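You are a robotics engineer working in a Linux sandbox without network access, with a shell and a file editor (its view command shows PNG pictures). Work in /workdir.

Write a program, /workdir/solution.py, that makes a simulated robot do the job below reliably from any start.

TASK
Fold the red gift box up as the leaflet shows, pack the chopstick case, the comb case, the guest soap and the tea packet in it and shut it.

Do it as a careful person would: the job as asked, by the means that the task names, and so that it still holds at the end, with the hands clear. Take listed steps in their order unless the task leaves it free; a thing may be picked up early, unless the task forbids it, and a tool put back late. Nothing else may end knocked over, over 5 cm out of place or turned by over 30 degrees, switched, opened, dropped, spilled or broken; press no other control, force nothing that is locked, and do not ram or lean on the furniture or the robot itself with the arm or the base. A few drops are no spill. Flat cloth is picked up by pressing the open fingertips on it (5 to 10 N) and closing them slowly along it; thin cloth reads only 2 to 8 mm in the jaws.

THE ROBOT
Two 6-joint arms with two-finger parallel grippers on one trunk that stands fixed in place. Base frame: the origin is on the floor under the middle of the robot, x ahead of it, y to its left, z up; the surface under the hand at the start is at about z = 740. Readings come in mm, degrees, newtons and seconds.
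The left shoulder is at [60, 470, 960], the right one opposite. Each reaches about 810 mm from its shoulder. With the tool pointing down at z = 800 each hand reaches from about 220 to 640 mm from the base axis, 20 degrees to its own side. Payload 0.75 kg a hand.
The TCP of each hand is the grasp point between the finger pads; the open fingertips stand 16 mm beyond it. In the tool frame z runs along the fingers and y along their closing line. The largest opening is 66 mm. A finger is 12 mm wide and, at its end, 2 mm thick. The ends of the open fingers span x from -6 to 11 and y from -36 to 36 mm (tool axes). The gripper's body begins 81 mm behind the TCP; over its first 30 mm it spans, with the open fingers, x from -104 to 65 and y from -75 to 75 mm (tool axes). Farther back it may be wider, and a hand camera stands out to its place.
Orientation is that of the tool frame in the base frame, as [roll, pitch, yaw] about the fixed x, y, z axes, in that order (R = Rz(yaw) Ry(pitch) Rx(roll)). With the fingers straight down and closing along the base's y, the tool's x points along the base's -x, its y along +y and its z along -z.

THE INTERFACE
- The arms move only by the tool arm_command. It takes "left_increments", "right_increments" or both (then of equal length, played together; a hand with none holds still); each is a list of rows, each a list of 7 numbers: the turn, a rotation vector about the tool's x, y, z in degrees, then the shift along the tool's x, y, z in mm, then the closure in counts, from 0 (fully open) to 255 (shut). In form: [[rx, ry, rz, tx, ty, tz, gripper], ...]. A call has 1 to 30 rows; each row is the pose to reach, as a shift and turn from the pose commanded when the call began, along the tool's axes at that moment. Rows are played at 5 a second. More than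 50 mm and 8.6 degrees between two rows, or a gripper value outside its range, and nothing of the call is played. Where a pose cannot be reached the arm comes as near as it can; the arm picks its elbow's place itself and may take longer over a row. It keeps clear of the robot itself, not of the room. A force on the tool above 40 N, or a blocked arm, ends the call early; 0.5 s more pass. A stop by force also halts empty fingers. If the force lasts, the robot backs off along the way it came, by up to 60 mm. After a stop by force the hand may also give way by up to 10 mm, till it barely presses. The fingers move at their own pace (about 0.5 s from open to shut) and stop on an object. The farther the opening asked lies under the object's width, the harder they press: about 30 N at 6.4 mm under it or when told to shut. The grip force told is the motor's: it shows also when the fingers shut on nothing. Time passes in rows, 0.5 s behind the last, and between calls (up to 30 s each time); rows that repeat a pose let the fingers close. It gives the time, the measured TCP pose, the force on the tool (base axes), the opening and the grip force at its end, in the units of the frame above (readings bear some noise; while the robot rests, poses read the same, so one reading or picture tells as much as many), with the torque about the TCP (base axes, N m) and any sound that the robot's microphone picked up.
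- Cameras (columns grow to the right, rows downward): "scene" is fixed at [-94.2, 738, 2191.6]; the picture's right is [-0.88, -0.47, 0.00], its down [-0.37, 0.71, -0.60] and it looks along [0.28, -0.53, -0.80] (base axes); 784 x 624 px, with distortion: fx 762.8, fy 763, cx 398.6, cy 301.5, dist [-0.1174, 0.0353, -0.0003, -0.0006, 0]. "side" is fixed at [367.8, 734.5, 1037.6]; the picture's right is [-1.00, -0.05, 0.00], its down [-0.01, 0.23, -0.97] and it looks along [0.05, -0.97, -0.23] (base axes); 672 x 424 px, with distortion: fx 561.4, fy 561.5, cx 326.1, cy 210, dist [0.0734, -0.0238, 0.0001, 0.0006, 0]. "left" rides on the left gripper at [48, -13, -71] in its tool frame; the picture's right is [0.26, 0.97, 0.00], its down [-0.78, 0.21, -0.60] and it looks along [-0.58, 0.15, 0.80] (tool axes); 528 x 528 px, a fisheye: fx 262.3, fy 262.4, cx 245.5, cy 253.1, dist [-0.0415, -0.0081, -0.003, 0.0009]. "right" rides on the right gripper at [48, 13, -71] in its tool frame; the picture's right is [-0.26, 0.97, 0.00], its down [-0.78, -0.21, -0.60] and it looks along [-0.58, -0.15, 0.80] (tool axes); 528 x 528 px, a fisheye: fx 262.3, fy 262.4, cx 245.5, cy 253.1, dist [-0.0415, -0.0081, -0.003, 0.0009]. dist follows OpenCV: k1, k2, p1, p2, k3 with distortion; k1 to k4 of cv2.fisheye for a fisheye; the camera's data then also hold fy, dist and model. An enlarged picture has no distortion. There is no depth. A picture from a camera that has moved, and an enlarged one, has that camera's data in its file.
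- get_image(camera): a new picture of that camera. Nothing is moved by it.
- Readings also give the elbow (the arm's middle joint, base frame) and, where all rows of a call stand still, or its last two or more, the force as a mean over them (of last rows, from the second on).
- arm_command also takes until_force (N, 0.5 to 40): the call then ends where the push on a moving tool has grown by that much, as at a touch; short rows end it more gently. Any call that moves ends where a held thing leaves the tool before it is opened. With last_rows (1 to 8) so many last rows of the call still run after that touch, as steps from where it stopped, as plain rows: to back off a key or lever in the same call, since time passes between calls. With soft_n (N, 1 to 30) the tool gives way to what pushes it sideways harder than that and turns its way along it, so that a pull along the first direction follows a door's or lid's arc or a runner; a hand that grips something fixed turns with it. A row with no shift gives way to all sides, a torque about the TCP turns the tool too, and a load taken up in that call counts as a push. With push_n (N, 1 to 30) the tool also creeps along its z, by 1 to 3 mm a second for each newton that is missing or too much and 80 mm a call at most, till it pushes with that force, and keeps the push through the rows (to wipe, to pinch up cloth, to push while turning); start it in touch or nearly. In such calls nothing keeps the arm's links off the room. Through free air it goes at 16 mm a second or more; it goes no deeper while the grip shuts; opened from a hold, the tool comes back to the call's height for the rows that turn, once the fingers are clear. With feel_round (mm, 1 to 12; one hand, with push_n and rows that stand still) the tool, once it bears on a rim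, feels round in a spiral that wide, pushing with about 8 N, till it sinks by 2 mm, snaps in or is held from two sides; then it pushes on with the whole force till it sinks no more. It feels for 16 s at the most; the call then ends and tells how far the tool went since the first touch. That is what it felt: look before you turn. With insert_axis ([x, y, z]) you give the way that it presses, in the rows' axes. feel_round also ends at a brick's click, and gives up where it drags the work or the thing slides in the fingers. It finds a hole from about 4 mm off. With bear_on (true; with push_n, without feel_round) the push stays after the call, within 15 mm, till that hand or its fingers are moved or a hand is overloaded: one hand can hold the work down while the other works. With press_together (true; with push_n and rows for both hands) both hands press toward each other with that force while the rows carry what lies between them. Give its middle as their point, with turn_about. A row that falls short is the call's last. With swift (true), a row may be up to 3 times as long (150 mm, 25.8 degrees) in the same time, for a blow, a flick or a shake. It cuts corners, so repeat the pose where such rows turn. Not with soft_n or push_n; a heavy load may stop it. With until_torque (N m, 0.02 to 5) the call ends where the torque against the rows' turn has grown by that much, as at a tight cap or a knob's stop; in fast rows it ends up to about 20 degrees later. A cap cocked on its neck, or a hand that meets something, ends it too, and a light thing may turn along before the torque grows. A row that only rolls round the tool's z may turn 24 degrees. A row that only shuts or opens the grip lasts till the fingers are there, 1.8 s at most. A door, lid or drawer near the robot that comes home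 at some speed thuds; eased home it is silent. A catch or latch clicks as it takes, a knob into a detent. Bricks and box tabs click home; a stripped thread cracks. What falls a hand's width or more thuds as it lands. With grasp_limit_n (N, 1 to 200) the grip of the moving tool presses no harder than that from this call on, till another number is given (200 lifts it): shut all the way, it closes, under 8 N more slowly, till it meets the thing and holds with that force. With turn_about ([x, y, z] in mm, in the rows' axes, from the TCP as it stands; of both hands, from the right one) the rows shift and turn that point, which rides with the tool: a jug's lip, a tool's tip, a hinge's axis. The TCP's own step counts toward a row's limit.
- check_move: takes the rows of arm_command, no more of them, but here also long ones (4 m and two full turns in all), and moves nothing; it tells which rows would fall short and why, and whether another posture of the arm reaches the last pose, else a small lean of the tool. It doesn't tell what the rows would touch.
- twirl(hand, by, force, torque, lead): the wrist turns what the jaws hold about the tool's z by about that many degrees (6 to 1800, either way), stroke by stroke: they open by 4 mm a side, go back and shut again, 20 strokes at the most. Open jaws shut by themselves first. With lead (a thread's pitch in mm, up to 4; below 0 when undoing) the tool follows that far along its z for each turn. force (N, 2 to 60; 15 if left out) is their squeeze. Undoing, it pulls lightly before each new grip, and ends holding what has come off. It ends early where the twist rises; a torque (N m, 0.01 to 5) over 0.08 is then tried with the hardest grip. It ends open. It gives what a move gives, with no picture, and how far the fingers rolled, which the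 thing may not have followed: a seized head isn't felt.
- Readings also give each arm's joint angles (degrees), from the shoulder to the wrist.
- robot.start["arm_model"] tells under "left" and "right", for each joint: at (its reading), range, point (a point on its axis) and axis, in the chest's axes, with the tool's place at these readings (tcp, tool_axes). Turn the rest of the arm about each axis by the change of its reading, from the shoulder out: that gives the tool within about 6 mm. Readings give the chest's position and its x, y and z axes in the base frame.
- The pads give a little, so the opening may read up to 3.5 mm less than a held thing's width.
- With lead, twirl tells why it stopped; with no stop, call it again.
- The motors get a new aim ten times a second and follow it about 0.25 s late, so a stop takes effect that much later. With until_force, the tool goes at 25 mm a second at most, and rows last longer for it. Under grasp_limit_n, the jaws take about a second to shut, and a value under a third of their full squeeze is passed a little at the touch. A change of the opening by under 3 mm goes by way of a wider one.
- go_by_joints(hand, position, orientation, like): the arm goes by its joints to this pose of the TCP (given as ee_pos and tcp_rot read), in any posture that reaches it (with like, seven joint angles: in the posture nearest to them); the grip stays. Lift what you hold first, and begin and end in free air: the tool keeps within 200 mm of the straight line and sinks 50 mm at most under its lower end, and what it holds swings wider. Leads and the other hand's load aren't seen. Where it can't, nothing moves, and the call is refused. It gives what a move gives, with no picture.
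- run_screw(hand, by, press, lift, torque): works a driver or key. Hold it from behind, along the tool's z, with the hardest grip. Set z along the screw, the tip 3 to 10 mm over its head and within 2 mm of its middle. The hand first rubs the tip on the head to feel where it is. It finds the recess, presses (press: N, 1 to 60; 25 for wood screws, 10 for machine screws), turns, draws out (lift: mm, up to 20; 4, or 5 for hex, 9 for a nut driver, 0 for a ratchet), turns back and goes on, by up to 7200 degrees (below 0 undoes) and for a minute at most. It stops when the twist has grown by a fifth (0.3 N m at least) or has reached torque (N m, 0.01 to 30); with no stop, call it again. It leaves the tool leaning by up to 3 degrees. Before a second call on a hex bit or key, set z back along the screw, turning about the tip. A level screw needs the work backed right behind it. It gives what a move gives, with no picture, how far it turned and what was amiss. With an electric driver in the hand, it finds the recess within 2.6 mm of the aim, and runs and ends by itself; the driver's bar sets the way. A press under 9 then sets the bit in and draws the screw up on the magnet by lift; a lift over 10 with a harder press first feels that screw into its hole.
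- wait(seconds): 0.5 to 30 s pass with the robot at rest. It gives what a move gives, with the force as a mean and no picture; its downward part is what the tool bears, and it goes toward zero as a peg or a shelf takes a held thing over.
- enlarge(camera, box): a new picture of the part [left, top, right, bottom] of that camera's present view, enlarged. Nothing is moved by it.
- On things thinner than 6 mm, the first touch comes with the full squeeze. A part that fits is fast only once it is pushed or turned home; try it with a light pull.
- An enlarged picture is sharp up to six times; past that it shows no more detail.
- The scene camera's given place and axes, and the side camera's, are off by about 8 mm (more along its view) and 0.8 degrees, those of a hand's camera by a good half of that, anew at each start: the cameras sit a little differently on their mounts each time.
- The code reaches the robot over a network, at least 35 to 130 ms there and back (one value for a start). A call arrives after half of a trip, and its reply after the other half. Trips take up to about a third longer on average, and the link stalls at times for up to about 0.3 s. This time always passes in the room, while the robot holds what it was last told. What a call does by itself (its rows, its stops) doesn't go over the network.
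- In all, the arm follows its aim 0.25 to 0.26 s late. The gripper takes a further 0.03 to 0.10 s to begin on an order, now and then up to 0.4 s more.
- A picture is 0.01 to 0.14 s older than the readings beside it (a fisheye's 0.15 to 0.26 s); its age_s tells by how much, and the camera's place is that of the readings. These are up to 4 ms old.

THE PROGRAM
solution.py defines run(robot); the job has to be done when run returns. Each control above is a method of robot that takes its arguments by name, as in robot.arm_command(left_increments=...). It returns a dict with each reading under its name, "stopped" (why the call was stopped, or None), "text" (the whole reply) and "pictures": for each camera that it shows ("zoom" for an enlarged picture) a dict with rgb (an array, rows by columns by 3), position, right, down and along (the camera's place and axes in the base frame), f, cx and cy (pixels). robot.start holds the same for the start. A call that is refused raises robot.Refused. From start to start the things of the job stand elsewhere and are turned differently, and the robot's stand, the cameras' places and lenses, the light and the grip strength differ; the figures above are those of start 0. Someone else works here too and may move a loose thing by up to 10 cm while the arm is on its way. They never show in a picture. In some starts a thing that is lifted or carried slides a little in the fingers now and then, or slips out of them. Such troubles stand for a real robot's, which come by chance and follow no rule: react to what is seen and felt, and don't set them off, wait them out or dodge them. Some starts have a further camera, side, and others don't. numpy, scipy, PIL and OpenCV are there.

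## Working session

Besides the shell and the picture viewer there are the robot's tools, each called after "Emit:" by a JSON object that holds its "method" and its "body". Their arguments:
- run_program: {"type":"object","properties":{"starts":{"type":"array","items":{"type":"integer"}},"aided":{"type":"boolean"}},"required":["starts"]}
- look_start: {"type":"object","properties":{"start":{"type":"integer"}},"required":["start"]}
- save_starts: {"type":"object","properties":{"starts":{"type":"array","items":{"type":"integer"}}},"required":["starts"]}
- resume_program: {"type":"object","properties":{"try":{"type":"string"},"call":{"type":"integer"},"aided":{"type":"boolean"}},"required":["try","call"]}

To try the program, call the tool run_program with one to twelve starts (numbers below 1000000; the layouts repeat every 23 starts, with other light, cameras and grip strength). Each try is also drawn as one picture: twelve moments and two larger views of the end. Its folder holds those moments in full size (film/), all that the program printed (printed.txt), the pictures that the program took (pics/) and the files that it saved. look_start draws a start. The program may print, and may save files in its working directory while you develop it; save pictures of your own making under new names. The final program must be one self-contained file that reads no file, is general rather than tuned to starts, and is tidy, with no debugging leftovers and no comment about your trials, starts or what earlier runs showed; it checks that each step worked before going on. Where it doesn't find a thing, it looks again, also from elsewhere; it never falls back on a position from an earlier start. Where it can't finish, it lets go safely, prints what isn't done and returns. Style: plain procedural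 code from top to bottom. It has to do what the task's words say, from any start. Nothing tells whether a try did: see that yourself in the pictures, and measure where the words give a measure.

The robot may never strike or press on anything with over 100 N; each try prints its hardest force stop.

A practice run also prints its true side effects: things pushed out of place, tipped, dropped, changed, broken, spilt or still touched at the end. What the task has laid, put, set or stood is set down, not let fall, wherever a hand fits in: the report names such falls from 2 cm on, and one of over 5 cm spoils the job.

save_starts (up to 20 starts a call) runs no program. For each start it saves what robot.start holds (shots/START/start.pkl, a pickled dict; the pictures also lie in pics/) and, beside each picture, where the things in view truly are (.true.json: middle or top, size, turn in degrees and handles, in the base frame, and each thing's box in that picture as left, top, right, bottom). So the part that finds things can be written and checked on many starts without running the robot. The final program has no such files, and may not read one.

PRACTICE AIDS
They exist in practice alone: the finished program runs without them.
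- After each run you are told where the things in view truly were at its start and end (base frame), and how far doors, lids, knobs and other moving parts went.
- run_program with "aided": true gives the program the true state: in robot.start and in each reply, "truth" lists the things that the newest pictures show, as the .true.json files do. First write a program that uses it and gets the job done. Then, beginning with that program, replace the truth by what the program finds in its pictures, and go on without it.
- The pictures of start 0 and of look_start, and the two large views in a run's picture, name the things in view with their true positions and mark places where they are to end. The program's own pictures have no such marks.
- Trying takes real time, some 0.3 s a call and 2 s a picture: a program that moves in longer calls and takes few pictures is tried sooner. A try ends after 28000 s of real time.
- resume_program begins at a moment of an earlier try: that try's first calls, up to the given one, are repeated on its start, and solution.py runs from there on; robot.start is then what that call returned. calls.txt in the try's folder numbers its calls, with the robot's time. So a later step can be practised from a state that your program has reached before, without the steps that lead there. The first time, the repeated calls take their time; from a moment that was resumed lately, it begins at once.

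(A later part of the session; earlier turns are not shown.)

```bash
cd /workdir; cat build.py dev/lib.py dev/m.py dev/devtools.py dry.py dev/best.py dev/x4_fork.py dev/x5.py
```

```text
import sys,glob
parts=[open(f).read() for f in sorted(glob.glob('/workdir/src/*.py'))]
if len(sys.argv)>1:
    parts.append(open('/workdir/dev/devtools.py').read())
    parts.append('RESUME=%r\n'%(sys.argv[2] if len(sys.argv)>2 else None))
    parts.append(open(sys.argv[1]).read())
open('/workdir/solution.py','w').write(''.join(parts))
open('/workdir/dev/lib.py','w').write(''.join(open(f).read() for f in sorted(glob.glob('/workdir/src/*.py'))))
compile(''.join(parts),'solution.py','exec')
import numpy as np
import cv2
from scipy.ndimage import map_coordinates
from scipy.optimize import least_squares
from scipy.spatial.transform import Rotation

# ---------------------------------------------------------------- geometry

X, Y, Z = np.eye(3)
TABLE = 740.0
SIDE = {'left': 1, 'right': -1}
OTHER = {'left': 'right', 'right': 'left'}
TIP = np.array([3.1, 0.0, 16.0])
FLANGE = np.array([[0, 0, 1], [0, 1, 0], [-1, 0, 0.0]])
LINKS = np.array([[0, 0, 0], [59.55, 0, 300], [200, 0, 0], [100, 0, 0], [104.7, 0, 0], [95, 0, 0]])
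LIMITS = np.array([[-175, 175], [-104, 70], [2, 178], [-175, 175], [-105, 126], [-175, 175.0]])


class Failed(Exception):
    """A step that could not be done."""


def vec(*values):
    return np.array(values, float)


def unit(v):
    return v / (np.linalg.norm(v) + 1e-12)


def rot(axis, degrees):
    a = np.radians(degrees)
    x, y, z = axis
    k = np.array([[0, -z, y], [z, 0, -x], [-y, x, 0.0]])
    return np.eye(3) + np.sin(a) * k + (1 - np.cos(a)) * k @ k


def turn(rotvec):
    return rot(unit(np.asarray(rotvec, float)), np.linalg.norm(rotvec))


def turn_vector(R):
    return Rotation.from_matrix(R).as_rotvec(degrees=True)


def tool(azimuth, tilt, spin):
    """Fingers down, spun about the vertical, then the wrist leaned by tilt toward the azimuth."""
    a = np.radians(azimuth)
    return rot((-np.sin(a), np.cos(a), 0), tilt) @ rot(Z, spin) @ np.diag([-1.0, 1, -1])


def drop(R):
    """How far the lowest corner of the shut fingertips lies under their middle."""
    return 5 * abs(R[2, 0]) + 1.5 * abs(R[2, 1])


def chain(hand, q):
    """TCP place and axes, joint places and joint axes for joint angles q."""
    p, R, points, axes = vec(60, 470 * SIDE[hand], 960), np.eye(3), [], []
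    for axis, angle, link in zip((Z, Y, Y, X, Y, X), q - vec(0, 0, 90, 0, 0, 0), LINKS):
        points.append(p)
        axes.append(R @ axis)
        R = R @ rot(axis, angle)
        p = p + R @ link
    return p, R @ FLANGE, np.array(points), np.array(axes)


def solve_joints(hand, p, R, near):
    """Joint angles that put the TCP at p with axes R, or None when out of reach."""
    w = p - 199.7 * R[:, 2] - vec(60, 470 * SIDE[hand], 960)
    upper, d = np.hypot(59.55, 300), np.linalg.norm(w)
    if d > upper + 299:
        return None
    bend = np.degrees(np.arctan2(300, 59.55))
    waist = np.degrees(np.arctan2(w[1], w[0]))
    shoulder = bend - np.degrees(np.arctan2(w[2], np.hypot(w[0], w[1]))
                                 + np.arccos((upper ** 2 + d * d - 9e4) / (2 * upper * d)))
    elbow = 270 - bend - np.degrees(np.arccos((upper ** 2 + 9e4 - d * d) / (600 * upper)))
    M = (rot(Z, waist) @ rot(Y, shoulder + elbow - 90)).T @ R @ FLANGE.T
    a, b, c = np.degrees([np.arctan2(M[1, 0], -M[2, 0]), np.arccos(np.clip(M[0, 0], -1, 1)),
                          np.arctan2(M[0, 1], M[0, 2])])
    options = [vec(waist, shoulder, elbow, a, b, c),
               vec(waist, shoulder, elbow, a % 360 - 180, -b, c % 360 - 180)]
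    return min(options, key=lambda q: np.abs(q - near)[3:5].sum())


def gravity_torque(hand, q):
    p, R, points, axes = chain(hand, q)
    masses = ((1, points[1] + 0.69 * (points[2] - points[1]), 0.79),
              (2, points[2] + 0.52 * (points[3] - points[2]), 0.32),
              (3, (points[3] + points[4]) / 2, 0.41), (5, p + R @ vec(-12, 0, -108), 0.81))
    torque = np.zeros(6)
    for last, centre, mass in masses:
        arm = (centre - points[:last + 1]) / 1000
        torque[:last + 1] += 9.81 * mass * (axes[:last + 1, 1] * arm[:, 0] - axes[:last + 1, 0] * arm[:, 1])
    return torque


# ---------------------------------------------------------------- moving the arms

STATE = {}
ARM = {}
OPEN, SHUT = 0, 255
GIVE = vec(0.15, 0.16, 0.13, 0.6, 0.35, 1.0)


def begin(robot):
    STATE.update(robot=robot, reply=robot.start)
    for hand in SIDE:
        ARM[hand] = dict(offset=np.zeros(6), shift=np.zeros(3), mount=np.zeros(6), grip=OPEN,
                         band=vec(0.15, 0.82, 0.45, 0.27, 0.28, 0.3), sag=vec(0, 0.16, 0.11, 0.3, 0.3, 0),
                         heading=np.zeros(6), push=np.zeros(3), rests=[])
        ARM[hand]['aim'] = ARM[hand]['sent'] = read_joints(hand)


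def read_joints(hand):
    reply, s = STATE['reply'], -SIDE[hand]
    coarse = np.array(reply[hand + '_joint angles'], float)[[0, 1, 3, 4, 5, 6]] * vec(s, 1, 1, s, 1, s)
    R = Rotation.from_euler('xyz', reply[hand + '_tcp_rot'], degrees=True).as_matrix()
    fine = solve_joints(hand, np.array(reply[hand + '_ee_pos'], float), R, coarse)
    return coarse if fine is None else np.clip(fine, coarse - 0.06, coarse + 0.06)


def tip_at(hand, q):
    """True place and axes of the fingertips for the joint readings q."""
    p, R = chain(hand, q + ARM[hand]['offset'])[:2]
    return p + R @ TIP + ARM[hand]['shift'], R


def tip(hand):
    return tip_at(hand, read_joints(hand))


def aim(hand):
    return tip_at(hand, ARM[hand]['aim'])


def joints_for(hand, p, R, near=None):
    """Joint readings at which the fingertips truly have that pose; None if there are none."""
    arm = ARM[hand]
    near = vec(0, 0, 90, 0, 60, 0) if near is None else near + arm['offset']
    q = solve_joints(hand, p - R @ TIP - arm['shift'], R, near)
    if q is None:
        return None
    q = q - arm['offset']
    return q if np.all((q > LIMITS[:, 0] + 2) & (q < LIMITS[:, 1] - 1.5)) else None


def jump(hand, p, R):
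    """Go by the joints, which also makes the commanded pose known."""
    q = solve_joints(hand, p, R, vec(0, 0, 90, 0, 60, 0))
    angles = Rotation.from_matrix(R).as_euler('xyz', degrees=True)
    STATE['reply'] = STATE['robot'].go_by_joints(hand=hand, position=p.tolist(), orientation=angles.tolist())
    ARM[hand].update(sent=q, aim=read_joints(hand), heading=np.zeros(6))


def plan(hand, poses, speed, count=None):
    """Joint rows along straight pieces through the poses (place, axes), at speed mm/s."""
    q = ARM[hand]['aim']
    p, R = tip_at(hand, q)
    knots, times = [(p, R)], [0.0]
    for p1, R1 in poses:
        R1 = R if R1 is None else R1
        seconds = max(np.linalg.norm(p1 - p) / min(speed, 150),
                      np.linalg.norm(turn_vector(R1 @ R.T)) / min(30, 0.6 * speed))
        p, R = np.asarray(p1, float), R1
        knots.append((p, R))
        times.append(times[-1] + seconds + 1e-6)
    rows = []
    for t in np.linspace(0, times[-1], (count or int(np.ceil(times[-1] * 5))) + 1)[1:]:
        k = min(np.searchsorted(times, t) - 1, len(times) - 2)
        (p0, R0), (p1, R1) = knots[k], knots[k + 1]
        s = (t - times[k]) / (times[k + 1] - times[k])
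        q = joints_for(hand, p0 + s * (p1 - p0), turn(s * turn_vector(R1 @ R0.T)) @ R0, q)
        if q is None:
            raise Failed('the %s hand cannot reach %s' % (hand, np.round(p1)))
        rows.append(q)
    return rows


def split_long_rows(commands):
    result = {hand: [] for hand in commands}
    last = {hand: ARM[hand]['sent'] for hand in commands}
    for row in zip(*commands.values()):
        pieces = 1
        for hand, q in zip(commands, row):
            (p0, R0), (p1, R1) = chain(hand, last[hand])[:2], chain(hand, q)[:2]
            size = max(np.linalg.norm(p1 - p0) / 46, np.linalg.norm(turn_vector(R1 @ R0.T)) / 8)
            pieces = max(pieces, int(np.ceil(size)))
        for hand, q in zip(commands, row):
            result[hand].extend(np.linspace(last[hand], q, pieces + 1)[1:])
            last[hand] = q
    return result


def play(rows, grips=None, pushes=None, **options):
    """Play joint rows {hand: rows}, each joint led by its friction and held up against its sag."""
    count = max(len(r) for r in rows.values())
    commands = {}
    for hand, qs in rows.items():
        arm, commands[hand] = ARM[hand], []
        arm['grip'] = (grips or {}).get(hand, arm['grip'])
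        forces = np.linspace(arm['push'], (pushes or {}).get(hand, arm['push']), count + 1)[1:]
        for q, arm['push'] in zip(list(qs) + [qs[-1]] * (count - len(qs)), forces):
            p, R, points, axes = chain(hand, q)
            load = np.cross(axes, p + R @ TIP - points) @ arm['push'] / 1000
            arm['heading'] = np.clip(arm['heading'] + (q - arm['aim']) / 0.04, -1, 1)
            arm['aim'] = q
            commands[hand].append(q + arm['heading'] * arm['band'] - arm['sag'] * gravity_torque(hand, q) + GIVE * load)
    commands = split_long_rows(commands)
    for first in range(0, len(commands[hand]), 30):
        increments = {}
        for hand in rows:
            p0, R0 = chain(hand, ARM[hand]['sent'])[:2]
            increments[hand + '_increments'] = [
                [*turn_vector(R0.T @ R).tolist(), *(R0.T @ (p - p0)).tolist(), int(ARM[hand]['grip'])]
                for p, R in (chain(hand, q)[:2] for q in commands[hand][first:first + 30])]
            ARM[hand]['sent'] = commands[hand][first:first + 30][-1]
        STATE['reply'] = STATE['robot'].arm_command(**increments, **options)
        if STATE['reply']['stopped'] or 'out of reach' in STATE['reply']['text']:
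            raise Failed('the arm was stopped: %s' % (STATE['reply']['stopped'] or 'out of reach'))


def move(hand, poses, speed=120, grip=None, push=None):
    play({hand: plan(hand, poses, speed)}, None if grip is None else {hand: grip},
         None if push is None else {hand: push})


def swing(hand, poses, grip=None):
    """Go through the poses with all joints turning evenly, which suits large turns of the wrist in free air."""
    rows = [ARM[hand]['aim']]
    for p, R in poses:
        q = joints_for(hand, p, R)
        if q is None:
            raise Failed('the %s hand cannot reach %s' % (hand, np.round(p)))
        count = max(np.abs(q - rows[-1]).max() / 7.5, np.linalg.norm(p - tip_at(hand, rows[-1])[0]) / 30)
        rows.extend(np.linspace(rows[-1], q, int(count) + 2)[1:])
    play({hand: rows[1:]}, None if grip is None else {hand: grip})


def move_both(paths, speed=120, grips=None):
    play({hand: plan(hand, poses, speed) for hand, poses in paths.items()}, grips)


def move_together(paths, speed):
    """Both hands set out and arrive at the same time."""
    count = max(len(plan(hand, poses, speed)) for hand, poses in paths.items())
    play({hand: plan(hand, poses, speed, count) for hand, poses in paths.items()})


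def set_grip(hand, grip, **options):
    play({hand: [ARM[hand]['aim']] * 2}, {hand: grip}, **options)


def note_rest(hand):
    """Learn the joints' friction and sag from where the arm has come to rest in free air."""
    arm, q = ARM[hand], read_joints(hand)
    arm['rests'].append((arm['sent'] - q, arm['heading'].copy(), gravity_torque(hand, q)))
    lag, heading, torque = (np.array(v) for v in zip(*arm['rests']))
    for j in (0, 1, 2, 4):
        A = np.vstack([np.stack([heading[:, j], -torque[:, j]], 1), [[0.7, 0], [0, 2.0]]])
        b = np.r_[lag[:, j], 0.7 * arm['band'][j], 2.0 * arm['sag'][j]]
        arm['band'][j], arm['sag'][j] = np.linalg.lstsq(A, b, rcond=None)[0]


def rest(seconds=0.5):
    STATE['reply'] = STATE['robot'].wait(seconds=seconds)


# ---------------------------------------------------------------- the box's shape
# Box axes: u from the front wall toward the lid, v to the left, w up; mm on the flat blank.

CARD = 1.5


def mirrored(half):
    return half + [(u, -v) for u, v in half[::-1]]


def make_panels():
    """name: (parent, a point on the crease, the crease's axis, outline)"""
    ear = [(58, 98.5), (58, 145.8), (62.3, 150), (95.1, 150), (109.1, 125), (111.1, 98.5)]
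    wing = [(114.9, 92.7), (116.4, 100.7), (119.7, 108), (126.2, 116.5), (134.7, 124.5), (146.7, 132),
            (161.2, 141.1), (200.3, 141.1), (217.8, 92.7)]
    panels = {
        'base': (None, (0, 0), X, mirrored([(-56, 100.5), (56, 100.5)])),
        'front': ('base', (-56, 0), Y,
                  mirrored([(-102, 0.01), (-103.5, 5.5), (-107, 9.5), (-112.6, 11), (-112.6, 98.5), (-56, 98.5)])),
        'back': ('base', (56, 0), -Y, mirrored([(56, 98.5), (113, 98.5)])),
        'lid': ('back', (113, 0), -Y, mirrored([(113, 92.7), (222, 92.7)])),
        'tuck': ('lid', (222, 0), -Y,
                 mirrored([(222, 88.1), (251.5, 88.1), (260, 86.4), (267, 81.7), (271.8, 74.5), (273.5, 66.1)]))}
    for side, s in SIDE.items():
        for name, parent, crease, outline in (
                ('front ear', 'front', 98.5, [(-u, v) for u, v in ear]),
                ('back ear', 'back', 98.5, ear),
                ('wing', 'lid', 92.7, wing),
                ('outer', 'base', 100.5, [(-56.5, 100.5), (-56.5, 157.7), (56.5, 157.7), (56.5, 100.5)]),
                ('top', side + ' outer', 157.7, [(-53.6, 157.7), (-53.4, 162.5), (53.4, 162.5), (53.6, 157.7)]),
                ('inner', side + ' top', 162.5, [(-53.4, 162.5), (-50.6, 217.8), (50.6, 217.8), (53.4, 162.5)])):
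            panels[side + ' ' + name] = (parent, (0, crease * s), X * s, [(u, v * s) for u, v in outline])
    return panels


def sample_rim(outline, step=4.0):
    """Points along an outline with their outward directions, and the ring of points between them."""
    a = np.array(outline, float)
    b = np.roll(a, -1, 0)
    sense = np.sign((a[:, 0] * b[:, 1] - a[:, 1] * b[:, 0]).sum())
    points, normals, ring = [], [], []
    for p, q in zip(a, b):
        n, d = max(1, round(np.linalg.norm(q - p) / step)), unit(q - p)
        for k in range(n):
            points.append([*(p + (q - p) * (k + 0.5) / n), 0])
            ring.append([*(p + (q - p) * k / n), 0])
            normals.append([sense * d[1], -sense * d[0], 0])
    return np.array(points), np.array(normals), np.array(ring)


def flat_outline():
    """The points of the panels' rims that border the table while the blank lies flat."""
    points, normals = [], []
    for name, (p, d, _) in RIMS.items():
        free = np.ones(len(p), bool)
        for panel in PANELS.values():
            outline = np.array(panel[3], np.float32)
            free &= np.array([cv2.pointPolygonTest(outline, (u, v), True) < -1 for u, v, _ in p + 3.3 * d])
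        if name.endswith('inner'):
            free &= ~((np.abs(np.abs(p[:, 0]) - 30) < 13) & (np.abs(p[:, 1]) > 216))
        points.append(p[free])
        normals.append(d[free])
    return np.vstack(points), np.vstack(normals)


PANELS = make_panels()
RIMS = {name: sample_rim(panel[3]) for name, panel in PANELS.items()}
FLAT_POINTS, FLAT_NORMALS = flat_outline()
BOX = {'x': 0.0, 'y': 0.0, 'yaw': 0.0}


def frames(box):
    """For each panel the turn and shift that carry its flat coordinates into the room."""
< truncated lines 352-634 >
...ng').replace(' flap','')]=dict(t,n=s.n)
    def __getattr__(s, k):
        f=getattr(s.r,k)
        def g(**kw):
            s.n+=1; r=f(**kw); s.eat(r)
            if 'left_force' in r:
                old=STATE['reply']; STATE['reply']=r
                with open('log.pkl','ab') as fh: pickle.dump((s.n,k,{h:dict(sent=ARM[h]['sent'],aim=ARM[h]['aim'],heading=ARM[h]['heading'],q=read_joints(h),F=r[h+'_force'],T=r[h+'_ft_torque'],gap=r[h+'_finger_gap']) for h in SIDE}),fh)
                STATE['reply']=old
            if r.get('stopped'): print('STOPPED', s.n, r['stopped'])
            for l in r['text'].split('\n'):
                if 'sound' in l or 'heard' in l or 'click' in l or 'short' in l: print('  TEXT', s.n, l)
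            return r
        return g
def truth(label='', names=None):
    R=STATE['robot']; T=R.truth; b=T.get('red gift box')
    s=' '.join('%s=%.0f%s'%(n.replace('left ','L').replace('right ','R').replace(' ',''),t['now'],'' if t['n']>=R.n-1 else '?') for n,t in sorted(T.items()) if 'now' in t and (abs(t['now'])>1.5))
    print('[%d %.0fs] %s |'%(R.n,STATE['reply']['clock'],label), b and (b['centre'],b['yaw']+90,b['tilt']), s)
def where(h):
    r=STATE['reply']; print('     ',h,'tip',in_box(tip(h)[0]),'aim',in_box(aim(h)[0]),'F',rot(Z,-BOX['yaw'])@r[h+'_force'],'gap',r[h+'_finger_gap'])
def checkpoint(name):
    R=STATE['robot']
    pickle.dump(dict(ARM=ARM,BOX=BOX,STATE={k:v for k,v in STATE.items() if k!='robot'},n=R.n,truth=R.truth),open('cp_%s.pkl'%name,'wb')); print('CHECKPOINT',name,R.n)
def restore(robot,path):
    d=pickle.load(open(path,'rb')); R=Counting(robot); begin(R); R.n=d['n']; R.truth=d['truth']
    [ARM[h].update(d['ARM'][h]) for h in SIDE]; BOX.update(d['BOX']); STATE.update(d['STATE']); STATE['robot']=R
    STATE['fish']=dict(model='fisheye',f=262.3,fy=262.4,cx=255,cy=258,dist=[-0.0415,-0.0081,-0.003,0.0009])
def snap(label,cam='scene',half=260,centre=None):
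    R=STATE['robot']; p=STATE['fixed'][cam]; c=at(30,0,40) if centre is None else centre
    q=project(p,c); w=half*p['f']/np.linalg.norm(c-p['pose'][1]); H,W=p['shape']; hh=w*H/W
    im=R.enlarge(camera=cam,box=[int(max(0,q[0]-w)),int(max(0,q[1]-hh)),int(min(W,q[0]+w)),int(min(H,q[1]+hh))])['pictures']['zoom']['rgb']
    im=np.ascontiguousarray((255*(im/255.)**0.7).astype(np.uint8)[:,:,::-1]); cv2.putText(im,'%d %s'%(R.n,label),(8,30),0,1.0,(0,255,255),2)
    cv2.imwrite('snap_%04d.jpg'%R.n,im); truth(label)
def dev_begin(robot):
    begin(Counting(robot)); STATE['fish']={k:v for k,v in robot.start['pictures']['right'].items() if k!='rgb'}
    STATE['fixed']={c:dict({k:v for k,v in p.items() if k!='rgb'},pose=camera_pose(p),shape=p['rgb'].shape[:2]) for c,p in robot.start['pictures'].items() if c not in SIDE}
def snaph(label,hand,point,half=44):
    R=STATE['robot']; p=dict(STATE['fish']); q=project(p,point,hand_camera(hand,read_joints(hand))); q=np.clip(q,half,527-half)
    im=R.enlarge(camera=hand,box=[int(q[0]-half),int(q[1]-half),int(q[0]+half),int(q[1]+half)])['pictures']['zoom']['rgb']
    im=np.ascontiguousarray((255*(im/255.)**0.6).astype(np.uint8)[:,:,::-1]); cv2.putText(im,'%d %s'%(R.n,label),(8,30),0,1.0,(0,255,255),2)
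    cv2.imwrite('snap_%04d.jpg'%R.n,im)
def ang(name): return STATE['robot'].truth.get(name,{}).get('now')
def push(h,f): play({h:[ARM[h]['aim']]*3},None,{h:rot(Z,BOX['yaw'])@vec(*f)})
def sync_box():
    b=STATE['robot'].truth['red gift box']; BOX.update(x=b['centre'][0],y=b['centre'][1],yaw=b['yaw']+90)
def mark(name): STATE['mark']=name
def bring(x,y,yaw):
    if "DRY" in globals(): slide_box(x,y,yaw); return
    for k in range(3):
        sync_box()
        if np.hypot(BOX['x']-x,BOX['y']-y)<8 and abs(BOX['yaw']-yaw)<3.5: break
        slide_box(x,y,yaw); print('   hands say %.0f %.0f %.1f'%(BOX['x'],BOX['y'],BOX['yaw']),end=' '); truth('slid')
    sync_box()
def boot(robot):
    if RESUME: restore(robot,RESUME)
    else:
        dev_begin(robot); sync_box()
        for h in SIDE: jump(h,*park_pose(h))
def rep(l,hand,*names):
    b=STATE['robot'].truth['red gift box']; r=STATE['reply']
    print('  [%d] %s'%(STATE['robot'].n,l),in_box(tip(hand)[0]),'F',rot(Z,-BOX['yaw'])@r[hand+'_force'],' '.join('%s=%s'%(n,ang(n)) for n in names),b['centre'],b['yaw']+90,b['tilt'],'gap',r[hand+'_finger_gap'])
def steps(hand,name,items,speed=60,names=(),**k):
    for a,pose in items:
        old=BOX.get(name,0); BOX[name]=a
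        STATE['blend']=(name,old,a)
        move(hand,[pose],speed,**k); STATE['blend']=None; rep('%s %s'%(name,a),hand,name,*names)
"""Dry run of solution.py against a kinematics-only stand-in: crashes, reach, clearances. usage: dry.py start [panels]"""
import sys,os,pickle,runpy,json,glob,numpy as np
from scipy.spatial.transform import Rotation as Rot
sys.path.insert(0,'/workdir/dev'); import geo,cv2
os.makedirs('/tmp/dry',exist_ok=True); os.chdir('/tmp/dry')
G=runpy.run_path('/workdir/solution.py'); G=G['run'].__globals__
start=int(sys.argv[1]) if len(sys.argv)>1 else 11
class Fake:
    class Refused(Exception): pass
    def __init__(s):
        s.start=pickle.load(open(f'/workdir/shots/{start}/start.pkl','rb')); s.t=0; s.last=dict(s.start)
        s.start['truth']=json.load(open(f'/workdir/shots/{start}/pics/000_scene.true.json'))['things']
    def reply(s,dt):
        s.t+=dt; r=dict(s.last,clock=s.t,text='',stopped=None,truth=[])
        for h,a in G['ARM'].items():
            q=a['aim']; p,R=G['chain'](h,q)[:2]; k=-G['SIDE'][h]
            r[h+'_ee_pos']=p.tolist(); r[h+'_tcp_rot']=Rot.from_matrix(R).as_euler('xyz',degrees=True).tolist()
            j=q*[k,1,1,k,1,k]; r[h+'_joint angles']=[j[0],j[1],0,*j[2:]]; r[h+'_finger_gap']=66*(1-a['grip']/255)
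        return r
    def arm_command(s,**k):
        for h in ('left','right'):
            rows=k.get(h+'_increments')
            if rows:
                n=len(rows); assert n<=30; a=np.vstack([np.zeros(7),rows])
                assert np.linalg.norm(np.diff(a[:,3:6],axis=0),axis=1).max()<50
        return s.reply(n*0.2+0.6)
    def wait(s,seconds): return s.reply(seconds)
    def go_by_joints(s,hand,position,orientation):
        G['ARM'][hand]['aim']=G['solve_joints'](hand,np.array(position),Rot.from_euler('xyz',orientation,degrees=True).as_matrix(),np.array([0,0,90,0,60,0]))
        return s.reply(2.4)
    def get_image(s,camera): s.t+=2; return dict(text='',pictures={camera:dict(s.start['pictures'][camera])})
    def enlarge(s,camera,box): s.t+=2; return dict(text='',pictures={'zoom':dict(s.start['pictures'][camera])})
f=Fake(); WORST={}; JR={}; SH=[]
play=G['play']
def hands_now(qs): return {h:(*G['tip_at'](h,qs[h]),66*(1-G['ARM'][h]['grip']/255)) for h in qs}
def checked(rows,grips=None,*a,**k):
    ARM=G['ARM']; m=G['STATE'].get('mark','')
    for h,g in (grips or {}).items(): ARM[h]['grip']=g
    last={h:ARM[h]['aim'] for h in ARM}
    N=max(len(r) for r in rows.values())
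    for i in range(N):
        if G['STATE'].get('blend'): n,a0,a1=G['STATE']['blend']; G['BOX'][n]=a0+(a1-a0)*(i+1)/N
        qs={h:(rows[h][min(i,len(rows[h])-1)] if h in rows else ARM[h]['aim']) for h in ARM}
        for key,d in geo.clear(G['BOX'],hands_now(qs),20).items():
            if key[0][1:] in ('fp','fm') and (key[1]=='table' or key[1] in G['PANELS']) and ('f' not in sys.argv[2:] or {'L':'left','R':'right'}[key[0][0]] not in rows): continue
            if key[1] in G['PANELS'] and d>5: continue
            w=WORST.setdefault(m,{}); w[key]=min(w.get(key,99),d)
        for h in rows:
            JR.setdefault(m,{}).setdefault(h,[]).append(np.r_[qs[h],np.abs(qs[h]-last[h]).max()])
        last=qs
    return play(rows,grips,*a,**k)
G['play']=checked
def snap(label,*a,**k):
    im=geo.draw(G['BOX'],hands_now({h:G['ARM'][h]['aim'] for h in G['ARM']}),views=((180,90),(-90,0),(180,0)),scale=0.7,size=(270,260)); cv2.putText(im,str(label),(5,18),0,.6,(0,0,0),1); SH.append(im)
for n in ('where','truth','snaph','checkpoint','print','rep'): G[n]=lambda *a,**k:None
G['snap']=snap
G['take']=lambda c:None
sb=G['sync_box']; G['sync_box']=lambda *a: sb() if G['BOX']['x']==0 else None
G['calibrate']=G['touch_blank']=lambda h:(8,0)
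G['DRY']=True
try: G['run'](f); print('dry ok, time',round(f.t))
finally:
    for m in JR:
        print(m,' '.join('%s/%s:%.0f'%(a,b.replace(' ',''),d) for (a,b),d in WORST.get(m,{}).items()))
        for h,q in JR[m].items():
            q=np.array(q); print('    ',h[0],'sh<%d elbow %d..%d'%(q[:,1].max(),q[:,2].min(),q[:,2].max()),'roll %d..%d pitch %d..%d spin %d..%d step %d'%(q[:,3].min(),q[:,3].max(),q[:,4].min(),q[:,4].max(),q[:,5].min(),q[:,5].max(),q[:,6].max()))
    if SH:
        if len(SH)%2: SH.append(SH[0]*0)
        cv2.imwrite('/workdir/pics/g.png',np.vstack([np.hstack(SH[i:i+2]) for i in range(0,len(SH),2)]))
"""Best tool orientations along waypoints (clearance + joints), by dynamic programming."""
from lib import *
import lib,geo,itertools
from multiprocessing import Pool
np.set_printoptions(precision=0,suppress=True,linewidth=200)
def score(box,hand,p,R,gap,other,touch,detail=False,half=None):
    if half is not None: p=p-gap/2*R[:,1]*np.sign(R[:,1]@half)
    q=solve_joints(hand,p-R@TIP,R,vec(0,0,90,0,60,0))
    if q is None or np.any(q<LIMITS[:,0]+8) or np.any(q>LIMITS[:,1]-8): return (-99,{},q) if detail else -99
    s={'pitch':(q[4]-12)*1.2 if abs(q[3])<130 else -5,'elbow':(q[2]-25)*0.9,'shoulder':(68-q[1])*2}
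    if 'normal' in box: s['flank']=(-R[:,2]@box['normal']+0.45)*30
    if min(s.values())<0 and not detail: return min(s.values())
    hands={hand:(p,R,gap)}; hands.update(other or {})
    for (a,b),d in geo.clear(box,hands,20).items():
        k=hand[0].upper()
        if a[0]!=k and b[0]!=k: continue
        if a[1:] in ('fp','fm'):
            if b in touch: continue
            if b=='table': d+=15
            elif b in PANELS: d=3*d+6
        elif b=='table': d+=4
        s[a+'/'+b]=d
    v=min(20,*s.values())
    return (v,{k:round(x) for k,x in s.items() if x<20},q) if detail else v
def _f(a): return score(*a[:-1],half=a[-1])
def best(hand,ways,other=None,azs=range(-180,180,20),tilts=(10,20,30,40,50,60,70),spins=range(-180,180,30),cost=0.04,half=None):
    """ways: (box changes, tip, gap, touch)"""
    grid=list(itertools.product(azs,tilts,spins)); Rs=np.array([lean(*g) for g in grid]); S=[]; boxes=[]; box=dict(BOX)
    with Pool(2) as P:
        for ch,p,gap,touch in ways:
            box=dict(box,**ch); boxes.append(box); S.append(np.array(P.map(_f,[(box,hand,p,R,gap,other,touch,half) for R in Rs],200)))
    D=np.degrees(np.arccos(np.clip((np.einsum('aij,bij->ab',Rs,Rs)-1)/2,-1,1))); T=cost*D+0.004*D**2
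    c=np.exp(-S[0]/6)*20; back=[]
    for s in S[1:]:
        m=c[:,None]+T; back.append(m.argmin(0)); c=m.min(0)+np.exp(-s/6)*20
    i=c.argmin(); path=[i]
    for b in back[::-1]: i=b[i]; path.append(i)
    for i,box,(ch,p,gap,touch) in zip(path[::-1],boxes,ways):
        v,d,q=score(box,hand,p,Rs[i],gap,other,touch,True,half); print({k:v for k,v in ch.items() if k!='normal'},in_box(p),grid[i],round(v),d,q)
def on_wall(e,a,r,v,off):
    c,s=np.cos(np.radians(a)),np.sin(np.radians(a))
    return at(e*(56+r*c+off*s),v,CARD/2+r*s-off*c)
def on_panel(name,u,v,w,**angles):
    R,t=frames(dict(BOX,**angles))[name]
    return R@vec(u,v,w)+t
def on_wall(e,a,r,v,off):
    c,s=np.cos(np.radians(a)),np.sin(np.radians(a))
    return at(e*(56+r*c+off*s),v,CARD/2+r*s-off*c)
def run(robot):
    boot(robot); hand='right'; H=lean(88,40,-90)
    if 'DRY' in globals():
        BOX.update({'x':379,'y':-93,'yaw':1,'right top':38,'right inner':39,'back':31,'front':22}); move('left',[(at(-30,148,2),H)],grip=SHUT); move('right',[(at(-32,-160,83),lean(180,29,0))],grip=SHUT)
    sync_box(); mark('under'); N=('lid','right wing'); BOX['back']=31
    def fork(a,v,off,g=25,b=2,r=112): return on_wall(1,a,r,v,off),rot(way(0,-1),a)@lean(g-90,90-b,g+180)
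    p,R=fork(31,-84,-13,15,7)
    move(hand,[(at(-10,-200,120),lean(-90,15,-70)),(at(110,-200,120),lean(-80,50,-150)),(p+way(0,-70,40),R),(p+way(0,-70,0),R)],grip=OPEN); take('right')
    move(hand,[(p,R)],60); rep('in',hand,'back',*N)
    set_grip(hand,160); mark('lift')
    steps(hand,'back',[(a,fork(a,-84,-12,g,b,r)) for a,g,b,r in ((45,20,2,112),(80,25,2,112),(115,28,0,112),(135,30,-5,118),(151,32,-12,122))],names=N)
    take('scene'); rep('hold',hand,'back',*N); rest(30); rep('held',hand,'back',*N); snap('up'); mark('release')
    steps(hand,'back',[(a,fork(a,-84,off,g,b)) for a,off,g,b in ((130,-12,30,-3),(105,-12,25,0),(82,0,25,2))],names=N)
    p,R=aim(hand); move(hand,[(p-85*R[:,2],R)],grip=80); take('scene'); rep('out',hand,'back',*N); checkpoint('E')
    mark('front'); BOX['front']=21; T=16
    def hook(a,d,gap,T=T,v=-30):
        R=lean(180,T,90); edge=on_wall(-1,a,56.6,v,0.75)
        p=edge+d*R[:,2] if a<70 else on_wall(-1,a,56.6-d,v,0.75)
        return p+gap/2*R[:,1]*np.sign(R[:,1]@way(1,0)),R
    sync_box(); p,R=hook(21,18,66)
    swing(hand,[(at(-60,-230,150),lean(-90,10,0)),(p+way(-5,0,0)-60*R[:,2],R)],grip=OPEN); take('right')
    move(hand,[(p+way(-5,0,0),R)],50); move(hand,[(p,R)],20); rep('at',hand,'front')
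    steps(hand,'front',[(a,hook(a,d,66)) for a,d in ((30,16),(45,13),(70,10),(90,10))],40)
    set_grip(hand,60)
    steps(hand,'front',[(a,hook(a,10,50)) for a in (110,130,150)],40)
    take('scene'); rep('hold',hand,'front'); rest(30); rep('held',hand,'front'); snap('front')
    steps(hand,'front',[(a,hook(a,10,50)) for a in (125,100,72)],60)
    move(hand,[(aim(hand)[0]+60*Z,None)]); snap('end'); checkpoint('F')
def on_wall(e,a,r,v,off):
    c,s=np.cos(np.radians(a)),np.sin(np.radians(a))
    return at(e*(56+r*c+off*s),v,CARD/2+r*s-off*c)
def run(robot):
    boot(robot); hand='right'; H=lean(88,40,-90)
    if 'DRY' in globals():
        BOX.update({'x':379,'y':-93,'yaw':1,'right top':38,'right inner':39,'back':31,'front':22}); move('left',[(at(-30,148,2),H)],grip=SHUT); swing('right',[(at(75,-160,146),lean(-90,60,-150))])
    sync_box(); BOX['back']=84; let_go('left',height=10); press({'left':(0,158,H)},22,OPEN); rep('held','left')
    mark('front'); BOX['front']=21; T=16
    def hook(a,d,gap,T=T,v=-30):
        R=lean(180,T,90); edge=on_wall(-1,a,56.6,v,0.75)
        p=edge+d*R[:,2] if a<70 else on_wall(-1,a,56.6-d,v,0.75)
        return p+gap/2*R[:,1]*np.sign(R[:,1]@way(1,0)),R
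    sync_box(); p,R=hook(21,18,66)
    swing(hand,[(at(-60,-230,150),lean(-90,10,0)),(p+way(-5,0,0)-60*R[:,2],R)],grip=OPEN); take('right')
    move(hand,[(p+way(-5,0,0),R)],50); move(hand,[(p,R)],20); rep('at',hand,'front')
    steps(hand,'front',[(a,hook(a,d,66)) for a,d in ((30,16),(45,13),(70,10),(90,10))],40)
    set_grip(hand,60)
    steps(hand,'front',[(a,hook(a,10,50)) for a in (110,130,150)],40)
    take('scene'); rep('hold',hand,'front'); rest(30); rep('held',hand,'front'); snap('front')
    steps(hand,'front',[(a,hook(a,10,50)) for a in (125,100,72)],60)
    move(hand,[(aim(hand)[0]+60*Z,None)]); snap('end'); checkpoint('F')
```

```bash
cd /workdir; cat dev/m.py; head -20 dev/devtools.py; cat dev/geo.py; cat dev/x1_grasp_pitch.py dev/x3.py; cat dev/b3.py; cat sheet.py
```

```text
def start_up(robot):
    dev_begin(robot); sync_box()
    for h in SIDE: jump(h,*park_pose(h))
    for h in SIDE:
        print(h,calibrate(h)); park(h); a=ARM[h]; print(a['offset'],a['shift'],a['mount'],a['band']*10,a['sag']*10)
    for h in SIDE: print(touch_blank(h)); park(h)
    checkpoint('cal')
def bring(x,y,yaw):
    if "DRY" in globals(): slide_box(x,y,yaw); return
    for k in range(3):
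        sync_box()
        if np.hypot(BOX['x']-x,BOX['y']-y)<7 and abs(BOX['yaw']-yaw)<3: break
        slide_box(x,y,yaw); truth('slid')
    sync_box()
def run(robot):
    if RESUME: restore(robot,RESUME)
    else: start_up(robot)
    mark('slide'); bring(378,-100,0); mark('front')
    move('right',[(at(-60,-110,90),None)])
    press({'left':(25,15,tool(85,38,10))},14); truth('pressed'); sync_box()
    hand='right'; R=lean(180,3,-90); ahead=way(1,0); along=way(0,1)
    half=33*R[:,1]*np.sign(R[:,1]@ahead); origin=at(-112.6,-32,0)
    pose=lambda d,h,a=0:(origin+d*ahead+h*Z+a*along+half,R)
    def rep(l):
        f=tip(hand)[0]-half-origin; print('  %s d=%.1f z=%.1f front=%s'%(l,f@ahead,f[2],ang('front')),STATE['robot'].truth['red gift box']['centre'])
    move(hand,[pose(-4,25,10)],150,OPEN); take('right')
    checkpoint('A')
    for k,(pen,lift) in enumerate(((3,4),(4,7),(4,12),(4,20))):
        move(hand,[pose(-4,6,10)],60); move(hand,[pose(-4,-2,10)],30); rep('land')
        move(hand,[pose(pen,-1.2)],15); rep('slid')
        move(hand,[pose(pen+57-np.sqrt(57**2-lift**2),lift)],20); rep('lift')
        if k==3: break
        move(hand,[pose(-4,lift)],30); rep('off')
    for a in (30,45,60,80):
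        move(hand,[pose(3+57-57*np.cos(np.radians(a)),57*np.sin(np.radians(a))-a/10)],30); rep(a)
    snap('up')
    move(hand,[pose(15,50),pose(0,60)],40); rep('free')
    checkpoint('B')


# ---- dev only
import pickle, json, os
np.set_printoptions(precision=1, suppress=True, linewidth=200)
class Counting:
    def __init__(s, robot): s.r=robot; s.n=0; s.start=robot.start; s.Refused=robot.Refused; s.truth={}; s.log=[]; s.eat(robot.start)
    def eat(s, r):
        for t in r.get('truth') or []:
            s.truth[t['name'].replace('red gift box ','').replace(' wall','').replace('lid wing','wing').replace(' flap','')]=dict(t,n=s.n)
    def __getattr__(s, k):
        f=getattr(s.r,k)
        def g(**kw):
            s.n+=1; r=f(**kw); s.eat(r)
            if 'left_force' in r:
                old=STATE['reply']; STATE['reply']=r
                with open('log.pkl','ab') as fh: pickle.dump((s.n,k,{h:dict(sent=ARM[h]['sent'],aim=ARM[h]['aim'],heading=ARM[h]['heading'],q=read_joints(h),F=r[h+'_force'],T=r[h+'_ft_torque'],gap=r[h+'_finger_gap']) for h in SIDE}),fh)
                STATE['reply']=old
            if r.get('stopped'): print('STOPPED', s.n, r['stopped'])
            for l in r['text'].split('\n'):
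"""Clearances between grippers, panels and fixed things (MuJoCo used only as a distance engine)."""
import sys,numpy as np,mujoco,cv2
sys.path.insert(0,'/workdir/dev')
import lib
from scipy.spatial.transform import Rotation as Rot
from scipy.spatial import ConvexHull
def boxv(x0,x1,y0,y1,d0,d1): return [(x,y,-d) for x in (x0,x1) for y in (y0,y1) for d in (d0,d1)]
def finger(s):
    sec=[(0,5,1.5),(46,21.5,22),(66,28,27),(88,22,27)]
    return [(a*w,s*y,-d) for d,w,t in sec for a in (-1,1) for y in (0,t)]
def pieces(h):
    s=lib.SIDE[h]
    return {'fp':finger(1),'fm':finger(-1),'rail':boxv(-23,17,-76,76,88,118),'wrist':boxv(-33,27,-36,36,118,235),
      'fish':boxv(15,62,-13*s-13,-13*s+13,85,112),'dummy':boxv(-113,-65,-23,23,115,158),'strut':boxv(-70,-20,-12,12,125,160)}
def hull(pts): return np.array(pts,float)
G={}
for h in lib.SIDE:
    for n,v in pieces(h).items(): G[h[0].upper()+n]=hull(v)
    G[h[0].upper()+'fore']=hull([(x,y,z) for x in (0,300) for y in (-24,24) for z in (-24,24)])
for n,p in lib.PANELS.items(): G[n]=hull([(u,v,w) for u,v in p[3] for w in (-.75,.75)])
FIX={'table':(215,900,-800,800,700,740),'plate':(-200,183,-604,604,790,832),'post1':(314,336,284,306,740,820),'post2':(404,426,284,306,740,820),'board':(525,560,220,400,740,885)}
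for n,(a,b,c,d,e,f) in FIX.items(): G[n]=hull([(x,y,z) for x in (a,b) for y in (c,d) for z in (e,f)])
G['leaflet']=hull([(x,y,z) for y in (-290,200) for x,z in ((655,740),(670,740),(770,1060),(785,1060))])
names=list(G)
xml='<mujoco><asset>'+''.join('<mesh name="m%d" vertex="%s"/>'%(i,' '.join('%g'%x for x in G[n].ravel()/1000)) for i,n in enumerate(names))+'</asset><worldbody>'+''.join('<body mocap="true"><geom type="mesh" mesh="m%d"/></body>'%i for i in range(len(names)))+'</worldbody></mujoco>'
M=mujoco.MjModel.from_xml_string(xml); D=mujoco.MjData(M); POSE={n:(np.eye(3),np.zeros(3)) for n in names}
def put(n,R,t):
    i=names.index(n); POSE[n]=(R,t); D.mocap_pos[i]=t/1000; D.mocap_quat[i]=np.roll(Rot.from_matrix(R).as_quat(),1)
def pose(box,hands):
    Q,c=box.get('tip',(np.eye(3),np.zeros(3)))
    for n,(R,t) in lib.frames(box).items(): put(n,Q@R,c+Q@(t-c))
    for h,(p,R,gap) in hands.items():
        k=h[0].upper()
        for n in pieces(h): put(k+n,R,p+R@np.array([0,{'fp':gap/2,'fm':-gap/2}.get(n,0),0]))
        q=lib.solve_joints(h,p-R@lib.TIP,R,lib.vec(0,0,90,0,60,0))
        if q is None: put(k+'fore',np.eye(3),lib.vec(0,0,3000)); continue
        pts=lib.chain(h,q)[2]; a=lib.unit(pts[4]-pts[2]); b=lib.unit(np.cross(lib.Z,a)); put(k+'fore',np.stack([a,b,np.cross(a,b)],1),pts[2])
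    mujoco.mj_kinematics(M,D)
def clear(box,hands,limit=25,panels=True):
    pose(box,hands); out={}
    own={h:[n for n in names if n[0]==h[0].upper()] for h in hands}
    pairs=[(a,b) for h in hands for a in own[h] for b in list(FIX)+['leaflet']+(list(lib.PANELS) if panels else [])]
    if len(hands)==2: pairs+=[(a,b) for a in own['left'] for b in own['right']]
    for a,b in pairs:
        i,j=names.index(a),names.index(b)
        if np.linalg.norm(D.geom_xpos[i]-D.geom_xpos[j])>M.geom_rbound[i]+M.geom_rbound[j]+limit/1000: continue
        d=mujoco.mj_geomDistance(M,D,i,j,limit/1000,None)*1000
        if d<limit-1e-6: out[a,b]=d
    return out
def draw(box,hands,views=((0,90),(90,0),(180,0)),scale=1.1,size=(500,420),centre=None):
    pose(box,hands); ims=[]; c=np.array([box['x']+20,box['y'],830]) if centre is None else centre
    for az,el in views:
        a,e=np.radians([az,el]); f=-np.array([np.cos(a)*np.cos(e),np.sin(a)*np.cos(e),np.sin(e)]); r=np.array([-np.sin(a),np.cos(a),0]); u=np.cross(r,f)
        im=np.full((size[1],size[0],3),245,np.uint8); items=[]
        for n in names:
            if n[0] in 'LR' and {'L':'left','R':'right'}[n[0]] not in hands: continue
            R,t=POSE[n]; P=G[n]@R.T+t-c; items.append((-1e9*(n=='table')-(P@f).mean(),n,np.stack([P@r,-P@u],1)*scale+np.array(size)/2))
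        for _,n,P in sorted(items,key=lambda x:x[0]):
            H=cv2.convexHull(np.int32(P*8)); col=(60,60,220) if n in lib.PANELS else (200,120,40) if n[0]=='L' else (60,160,60) if n[0]=='R' else (170,170,170)
            o=im.copy(); cv2.fillConvexPoly(o,H,col,cv2.LINE_AA,3); im=cv2.addWeighted(o,.35,im,.65,0); cv2.polylines(im,[H],True,tuple(x//2 for x in col),1,cv2.LINE_AA,3)
        ims.append(im)
    return np.hstack(ims)
def run(robot):
    boot(robot)
    if 'DRY' in globals():
        BOX.update(x=376,y=-93,yaw=1); move('left',[(at(0,10,30),tool(90,35,10))]); move('right',[(at(0,-180,50),lean(-90,0,0))])
    sync_box(); mark('grasp')
    hand='right'; s=SIDE[hand]
    def rep(l): print('  %s'%l,in_box(tip(hand)[0]),[ang(hand+' '+n) for n in ('outer','top','inner')],ang('front'),ang('back'),[STATE['robot'].truth['red gift box'][k] for k in ('centre','yaw','tilt')],STATE['reply'][hand+'_finger_gap'])
    def clamp(a,r,knee=(162,6),pitch=0):
        return at(0,s*(knee[0]+r*np.cos(np.radians(a))),knee[1]+r*np.sin(np.radians(a))),rot(way(0,1),pitch)@lean(90*s,90-a,0)
    move(hand,[(at(0,s*190,70),None),clamp(45,75)],grip=110); move(hand,[clamp(45,18)],60); rep('in')
    set_grip(hand,SHUT); rep('shut')
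    move(hand,[clamp(a,18,(162,6-(a-45)/9)) for a in (60,75,90)],40); rep('90')
    play({hand:[ARM[hand]['aim']]*3},None,{hand:-12*Z}); rep('pressed')
    move(hand,[clamp(a,18,(162,1)) for a in (100,112)],40); rep('112'); 
    move(hand,[clamp(90,18,(162,1))],40); rep('90'); move(hand,[clamp(90,18,(162,3))],40,push=0*Z); rep('eased')
    checkpoint('C')
    p0,R0=aim(hand)
    for name,e in (('front',-1),('back',1)):
        mark(name); let_go('left')
        press({'left':(95*e,45+20*e,tool(95,33,10))},14)
        c=at(56*e,0,0.75)
        for a in (10,20,30,40):
            Q=rot(way(0,e),a); BOX['tip']=(Q,c); BOX[name]=a
            move(hand,[(c+Q@(p0-c),Q@R0)],50); rep('%s %d'%(name,a))
        snap(name)
        move(hand,[(c+Q@(p0-c),Q@R0) for Q in (rot(way(0,e),a) for a in (30,20))],50); BOX['tip']=(np.eye(3),c); BOX[name]=0
        let_go('left',height=60)
        move(hand,[(c+Q@(p0-c),Q@R0) for Q in (rot(way(0,e),a) for a in (10,0))],50); rep('down')
    set_grip(hand,OPEN); move(hand,[(p0+60*Z,R0)]); rep('off'); snap('end')
    checkpoint('D')
def on_wall(e,a,r,v,off):
    c,s=np.cos(np.radians(a)),np.sin(np.radians(a))
    return at(e*(56+r*c+off*s),v,CARD/2+r*s-off*c)
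def run(robot):
    boot(robot); hand='right'
    if 'DRY' in globals():
        BOX.update({'x':376,'y':-92,'yaw':2,'right top':42,'right inner':48}); move('left',[(at(0,10,2),tool(90,35,10))],grip=SHUT); move('right',[(at(0,-162,21),lean(-90,0,0))],grip=SHUT)
    sync_box(); p0,R0=aim(hand)
    for name,e,pre,top,pin in (('front',-1,20,50,(-102,25,lean(92,30,-90))),('back',1,29,74,(104,70,lean(92,33,5)))):
        mark(name)
        set_grip(hand,215); R1=rot(way(0,-e),pre)@R0; move(hand,[(p0,R1)],60); set_grip(hand,SHUT); rep('regrasp',hand)
        let_go('left'); press({'left':pin},14)
        c=at(56*e,0,0.75)
        def pitch(a):
            Q=rot(way(0,e),a); BOX['tip']=(Q,c); BOX[name]=a
            return c+Q@(p0-c),Q@R1
        for a in np.linspace(0,top,6)[1:]: move(hand,[pitch(a)],50); rep('%s %d'%(name,a),hand,name)
        snap(name)
        free=0.535*(top-8.5)
        move(hand,[pitch(a) for a in np.linspace(top,free,4)[1:]],50); let_go('left',height=30)
        move('left',[(aim('left')[0]+way(0,130,90),None)])
        move(hand,[pitch(a) for a in np.linspace(free,0,4)[1:]],50); BOX[name]=free; rep('down',hand,name)
        mark('hold'+name)
        if e<0: press({'left':(0,60,lean(92,30,-30))},14)
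    H=lean(88,40,-90); move('left',[(at(-30,148,70),H)]); press({'left':(-30,148,H)},22)
    set_grip(hand,150); move(hand,[(p0+70*R1@-Z,R1)]); rep('off',hand,'back','front'); snap('end')
    checkpoint('D')
    sync_box(); mark('under'); N=('lid','right wing')
    move(hand,[(at(-10,-210,110),lean(-80,30,-70)),(at(110,-200,70),lean(-65,50,-145)),(on_wall(1,36,90,-160,20),lean(-62,54,-145))],grip=SHUT); take('right')
    mark('lift')
    steps(hand,'back',[(a,(on_wall(1,a,r,v,off),lean(az,T,-145))) for a,r,v,off,az,T in ((36,90,-120,20,-62,54),(48,90,-100,16,-60,62),(60,85,-82,8,-58,68),(80,75,-70,6,-48,62),(100,48,-40,5,-45,58),(125,45,-20,5,-45,48),(150,45,-20,4,-45,35),(170,45,-20,2,-45,25))],names=N)
    snap('flat'); mark('release')
    steps(hand,'back',[(a,(on_wall(1,a,45,v,off),lean(az,T,-145))) for a,v,off,az,T in ((140,-20,5,-45,38),(115,-50,5,-45,52),(87,-90,14,-50,58))],names=N)
    move(hand,[(at(100,-190,110),lean(-60,35,-145))]); snap('end'); checkpoint('E')
from best import *
BOX.update({'x':378,'y':-92,'yaw':0,'right top':38,'right inner':39,'front':85,'back':84})
for hand,other in (('right',{'left':(at(0,158,2),lean(88,40,-90),66)}),('left',{'right':(at(-15,-40,2),lean(0,0,180),40)})):
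  s=SIDE[hand]
  for wall,e in (('back',1),('front',-1)):
    n='%s %s ear'%(hand,wall); P=lambda a,r,h,off:on_panel(n,e*(56+h),s*(98.5+r),-off,**{n:a})
    W=[({n:a,'normal':P(a,0,0,1)-P(a,0,0,0)},P(a,r,h,off),0,(n,)) for a,r,h,off in ((0,32,38,12),(40,32,38,8),(80,32,38,8),(110,32,38,8),(135,32,38,8),(160,32,38,8))]
    print(n); best(hand,W,other,tilts=(8,18,28,38,48),azs=range(-180,180,20))
    BOX[n]=85
import sys,glob,cv2,numpy as np
run=sys.argv[1]; cols=int(sys.argv[2]) if len(sys.argv)>2 else 4; a=int(sys.argv[3]) if len(sys.argv)>3 else 0; b=int(sys.argv[4]) if len(sys.argv)>4 else 999
d=sorted(glob.glob('/workdir/runs/*'+run+'*'))[-1]
fs=sorted(glob.glob(d+'/snap_*.jpg'))[a:b]; w=min(784,1600//cols); h=int(w*0.78)
ims=[cv2.resize(cv2.imread(f),(w,h),interpolation=cv2.INTER_AREA) for f in fs]
while len(ims)%cols: ims.append(np.zeros((h,w,3),np.uint8))
cv2.imwrite('/workdir/pics/v.png',np.vstack([np.hstack(ims[i:i+cols]) for i in range(0,len(ims),cols)])); print(d,len(fs))
```

```bash
cd /workdir; ls runs/041_start9 runs/041_start9/pics | head -60; cat runs/041_start9/printed.txt; ls start0/pics
```

```text
runs/041_start9:
calls.txt
cp_F.pkl
film
film.png
log.pkl
pics
printed.txt
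snap_0185.jpg
snap_0190.jpg
solution.py

runs/041_start9/pics:
203_scene.json
203_scene.png
211_right.json
211_right.png
223_scene.json
223_scene.png
226_zoom.json
226_zoom.png
231_zoom.json
231_zoom.png
  [169] held [  2.8 157.3   4.1] F [-4.3  2.9 21. ]  [375.0, -97.0, 741.0] -1.0 0 gap 65.7
  [174] at [-73.  -29.8  12.4] F [-3.2 -7.6  2.2] front=21.2 [375.0, -97.0, 741.0] -1.0 0 gap 65.8
  [175] front 30 [-71.7 -30.3  18.5] F [-0.2 -0.  -6.2] front=23.2 [375.0, -97.0, 743.0] -1.0 1 gap 65.8
  [176] front 45 [-66.6 -29.   33. ] F [-1.5  0.6 -7.4] front=32.6 [376.0, -97.0, 748.0] -1.0 3 gap 65.9
  [177] front 70 [-47.6 -28.   49.3] F [-2.7 -0.9 -6.7] front=57.5 [377.0, -97.0, 748.0] 0.0 3 gap 65.9
  [178] front 90 [-30.6 -28.   55.2] F [-7.1 -8.5  0.9] front=78.1 [378.0, -97.0, 746.0] 0.0 3 gap 65.9
  [180] front 110 [-22.7 -28.6  51. ] F [-6.3 -7.8  3. ] front=99.9 [378.0, -97.0, 744.0] 0.0 2 gap 50.5
  [181] front 130 [ -8.6 -27.   45.5] F [-6.8 -6.7  3.7] front=118.7 [378.0, -97.0, 741.0] 0.0 0 gap 50.6
  [182] front 150 [  4.3 -26.8  35.2] F [-6.5 -6.4  6.1] front=140.5 [378.0, -97.0, 741.0] 0.0 0 gap 50.5
  [183] hold [  4.3 -26.8  35.2] F [-6.5 -6.4  6.1] front=140.5 [378.0, -97.0, 741.0] 0.0 0 gap 50.5
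  [184] held [  6.5 -26.5  34. ] F [-2.9 -1.2  3.9] front=143.2 [379.0, -97.0, 741.0] 0.0 0 gap 50.5
[185 325s] front | ([379.0, -97.0, 741.0], 0.0, 0) back=84 front=143 Lfrontear=-6 Rfrontear=-6 Rinner=39? Rtop=38?
  [186] front 125 [ -6.6 -27.8  43.9] F [ 4.9  7.5 -4. ] front=121.3 [379.0, -97.0, 741.0] 0.0 0 gap 50.0
  [187] front 100 [-24.6 -28.6  51.7] F [ 5.8  9.  -3.8] front=95.5 [379.0, -97.0, 741.0] 0.0 0 gap 49.9
  [188] front 72 [-46.  -30.5  49.5] F [ 5.   7.8 -3.9] front=85.5 [379.0, -97.0, 741.0] 0.0 0 gap 49.9
[190 329s] end | ([379.0, -97.0, 741.0], 0.0, 0) back=84? front=85 Rinner=39? Rtop=38?
CHECKPOINT F 190
000_left.json
000_left.png
000_right.json
000_right.png
000_scene.json
000_scene.png
000_side.json
000_side.png
```

View /workdir/runs/041_start9/snap_0190.jpg

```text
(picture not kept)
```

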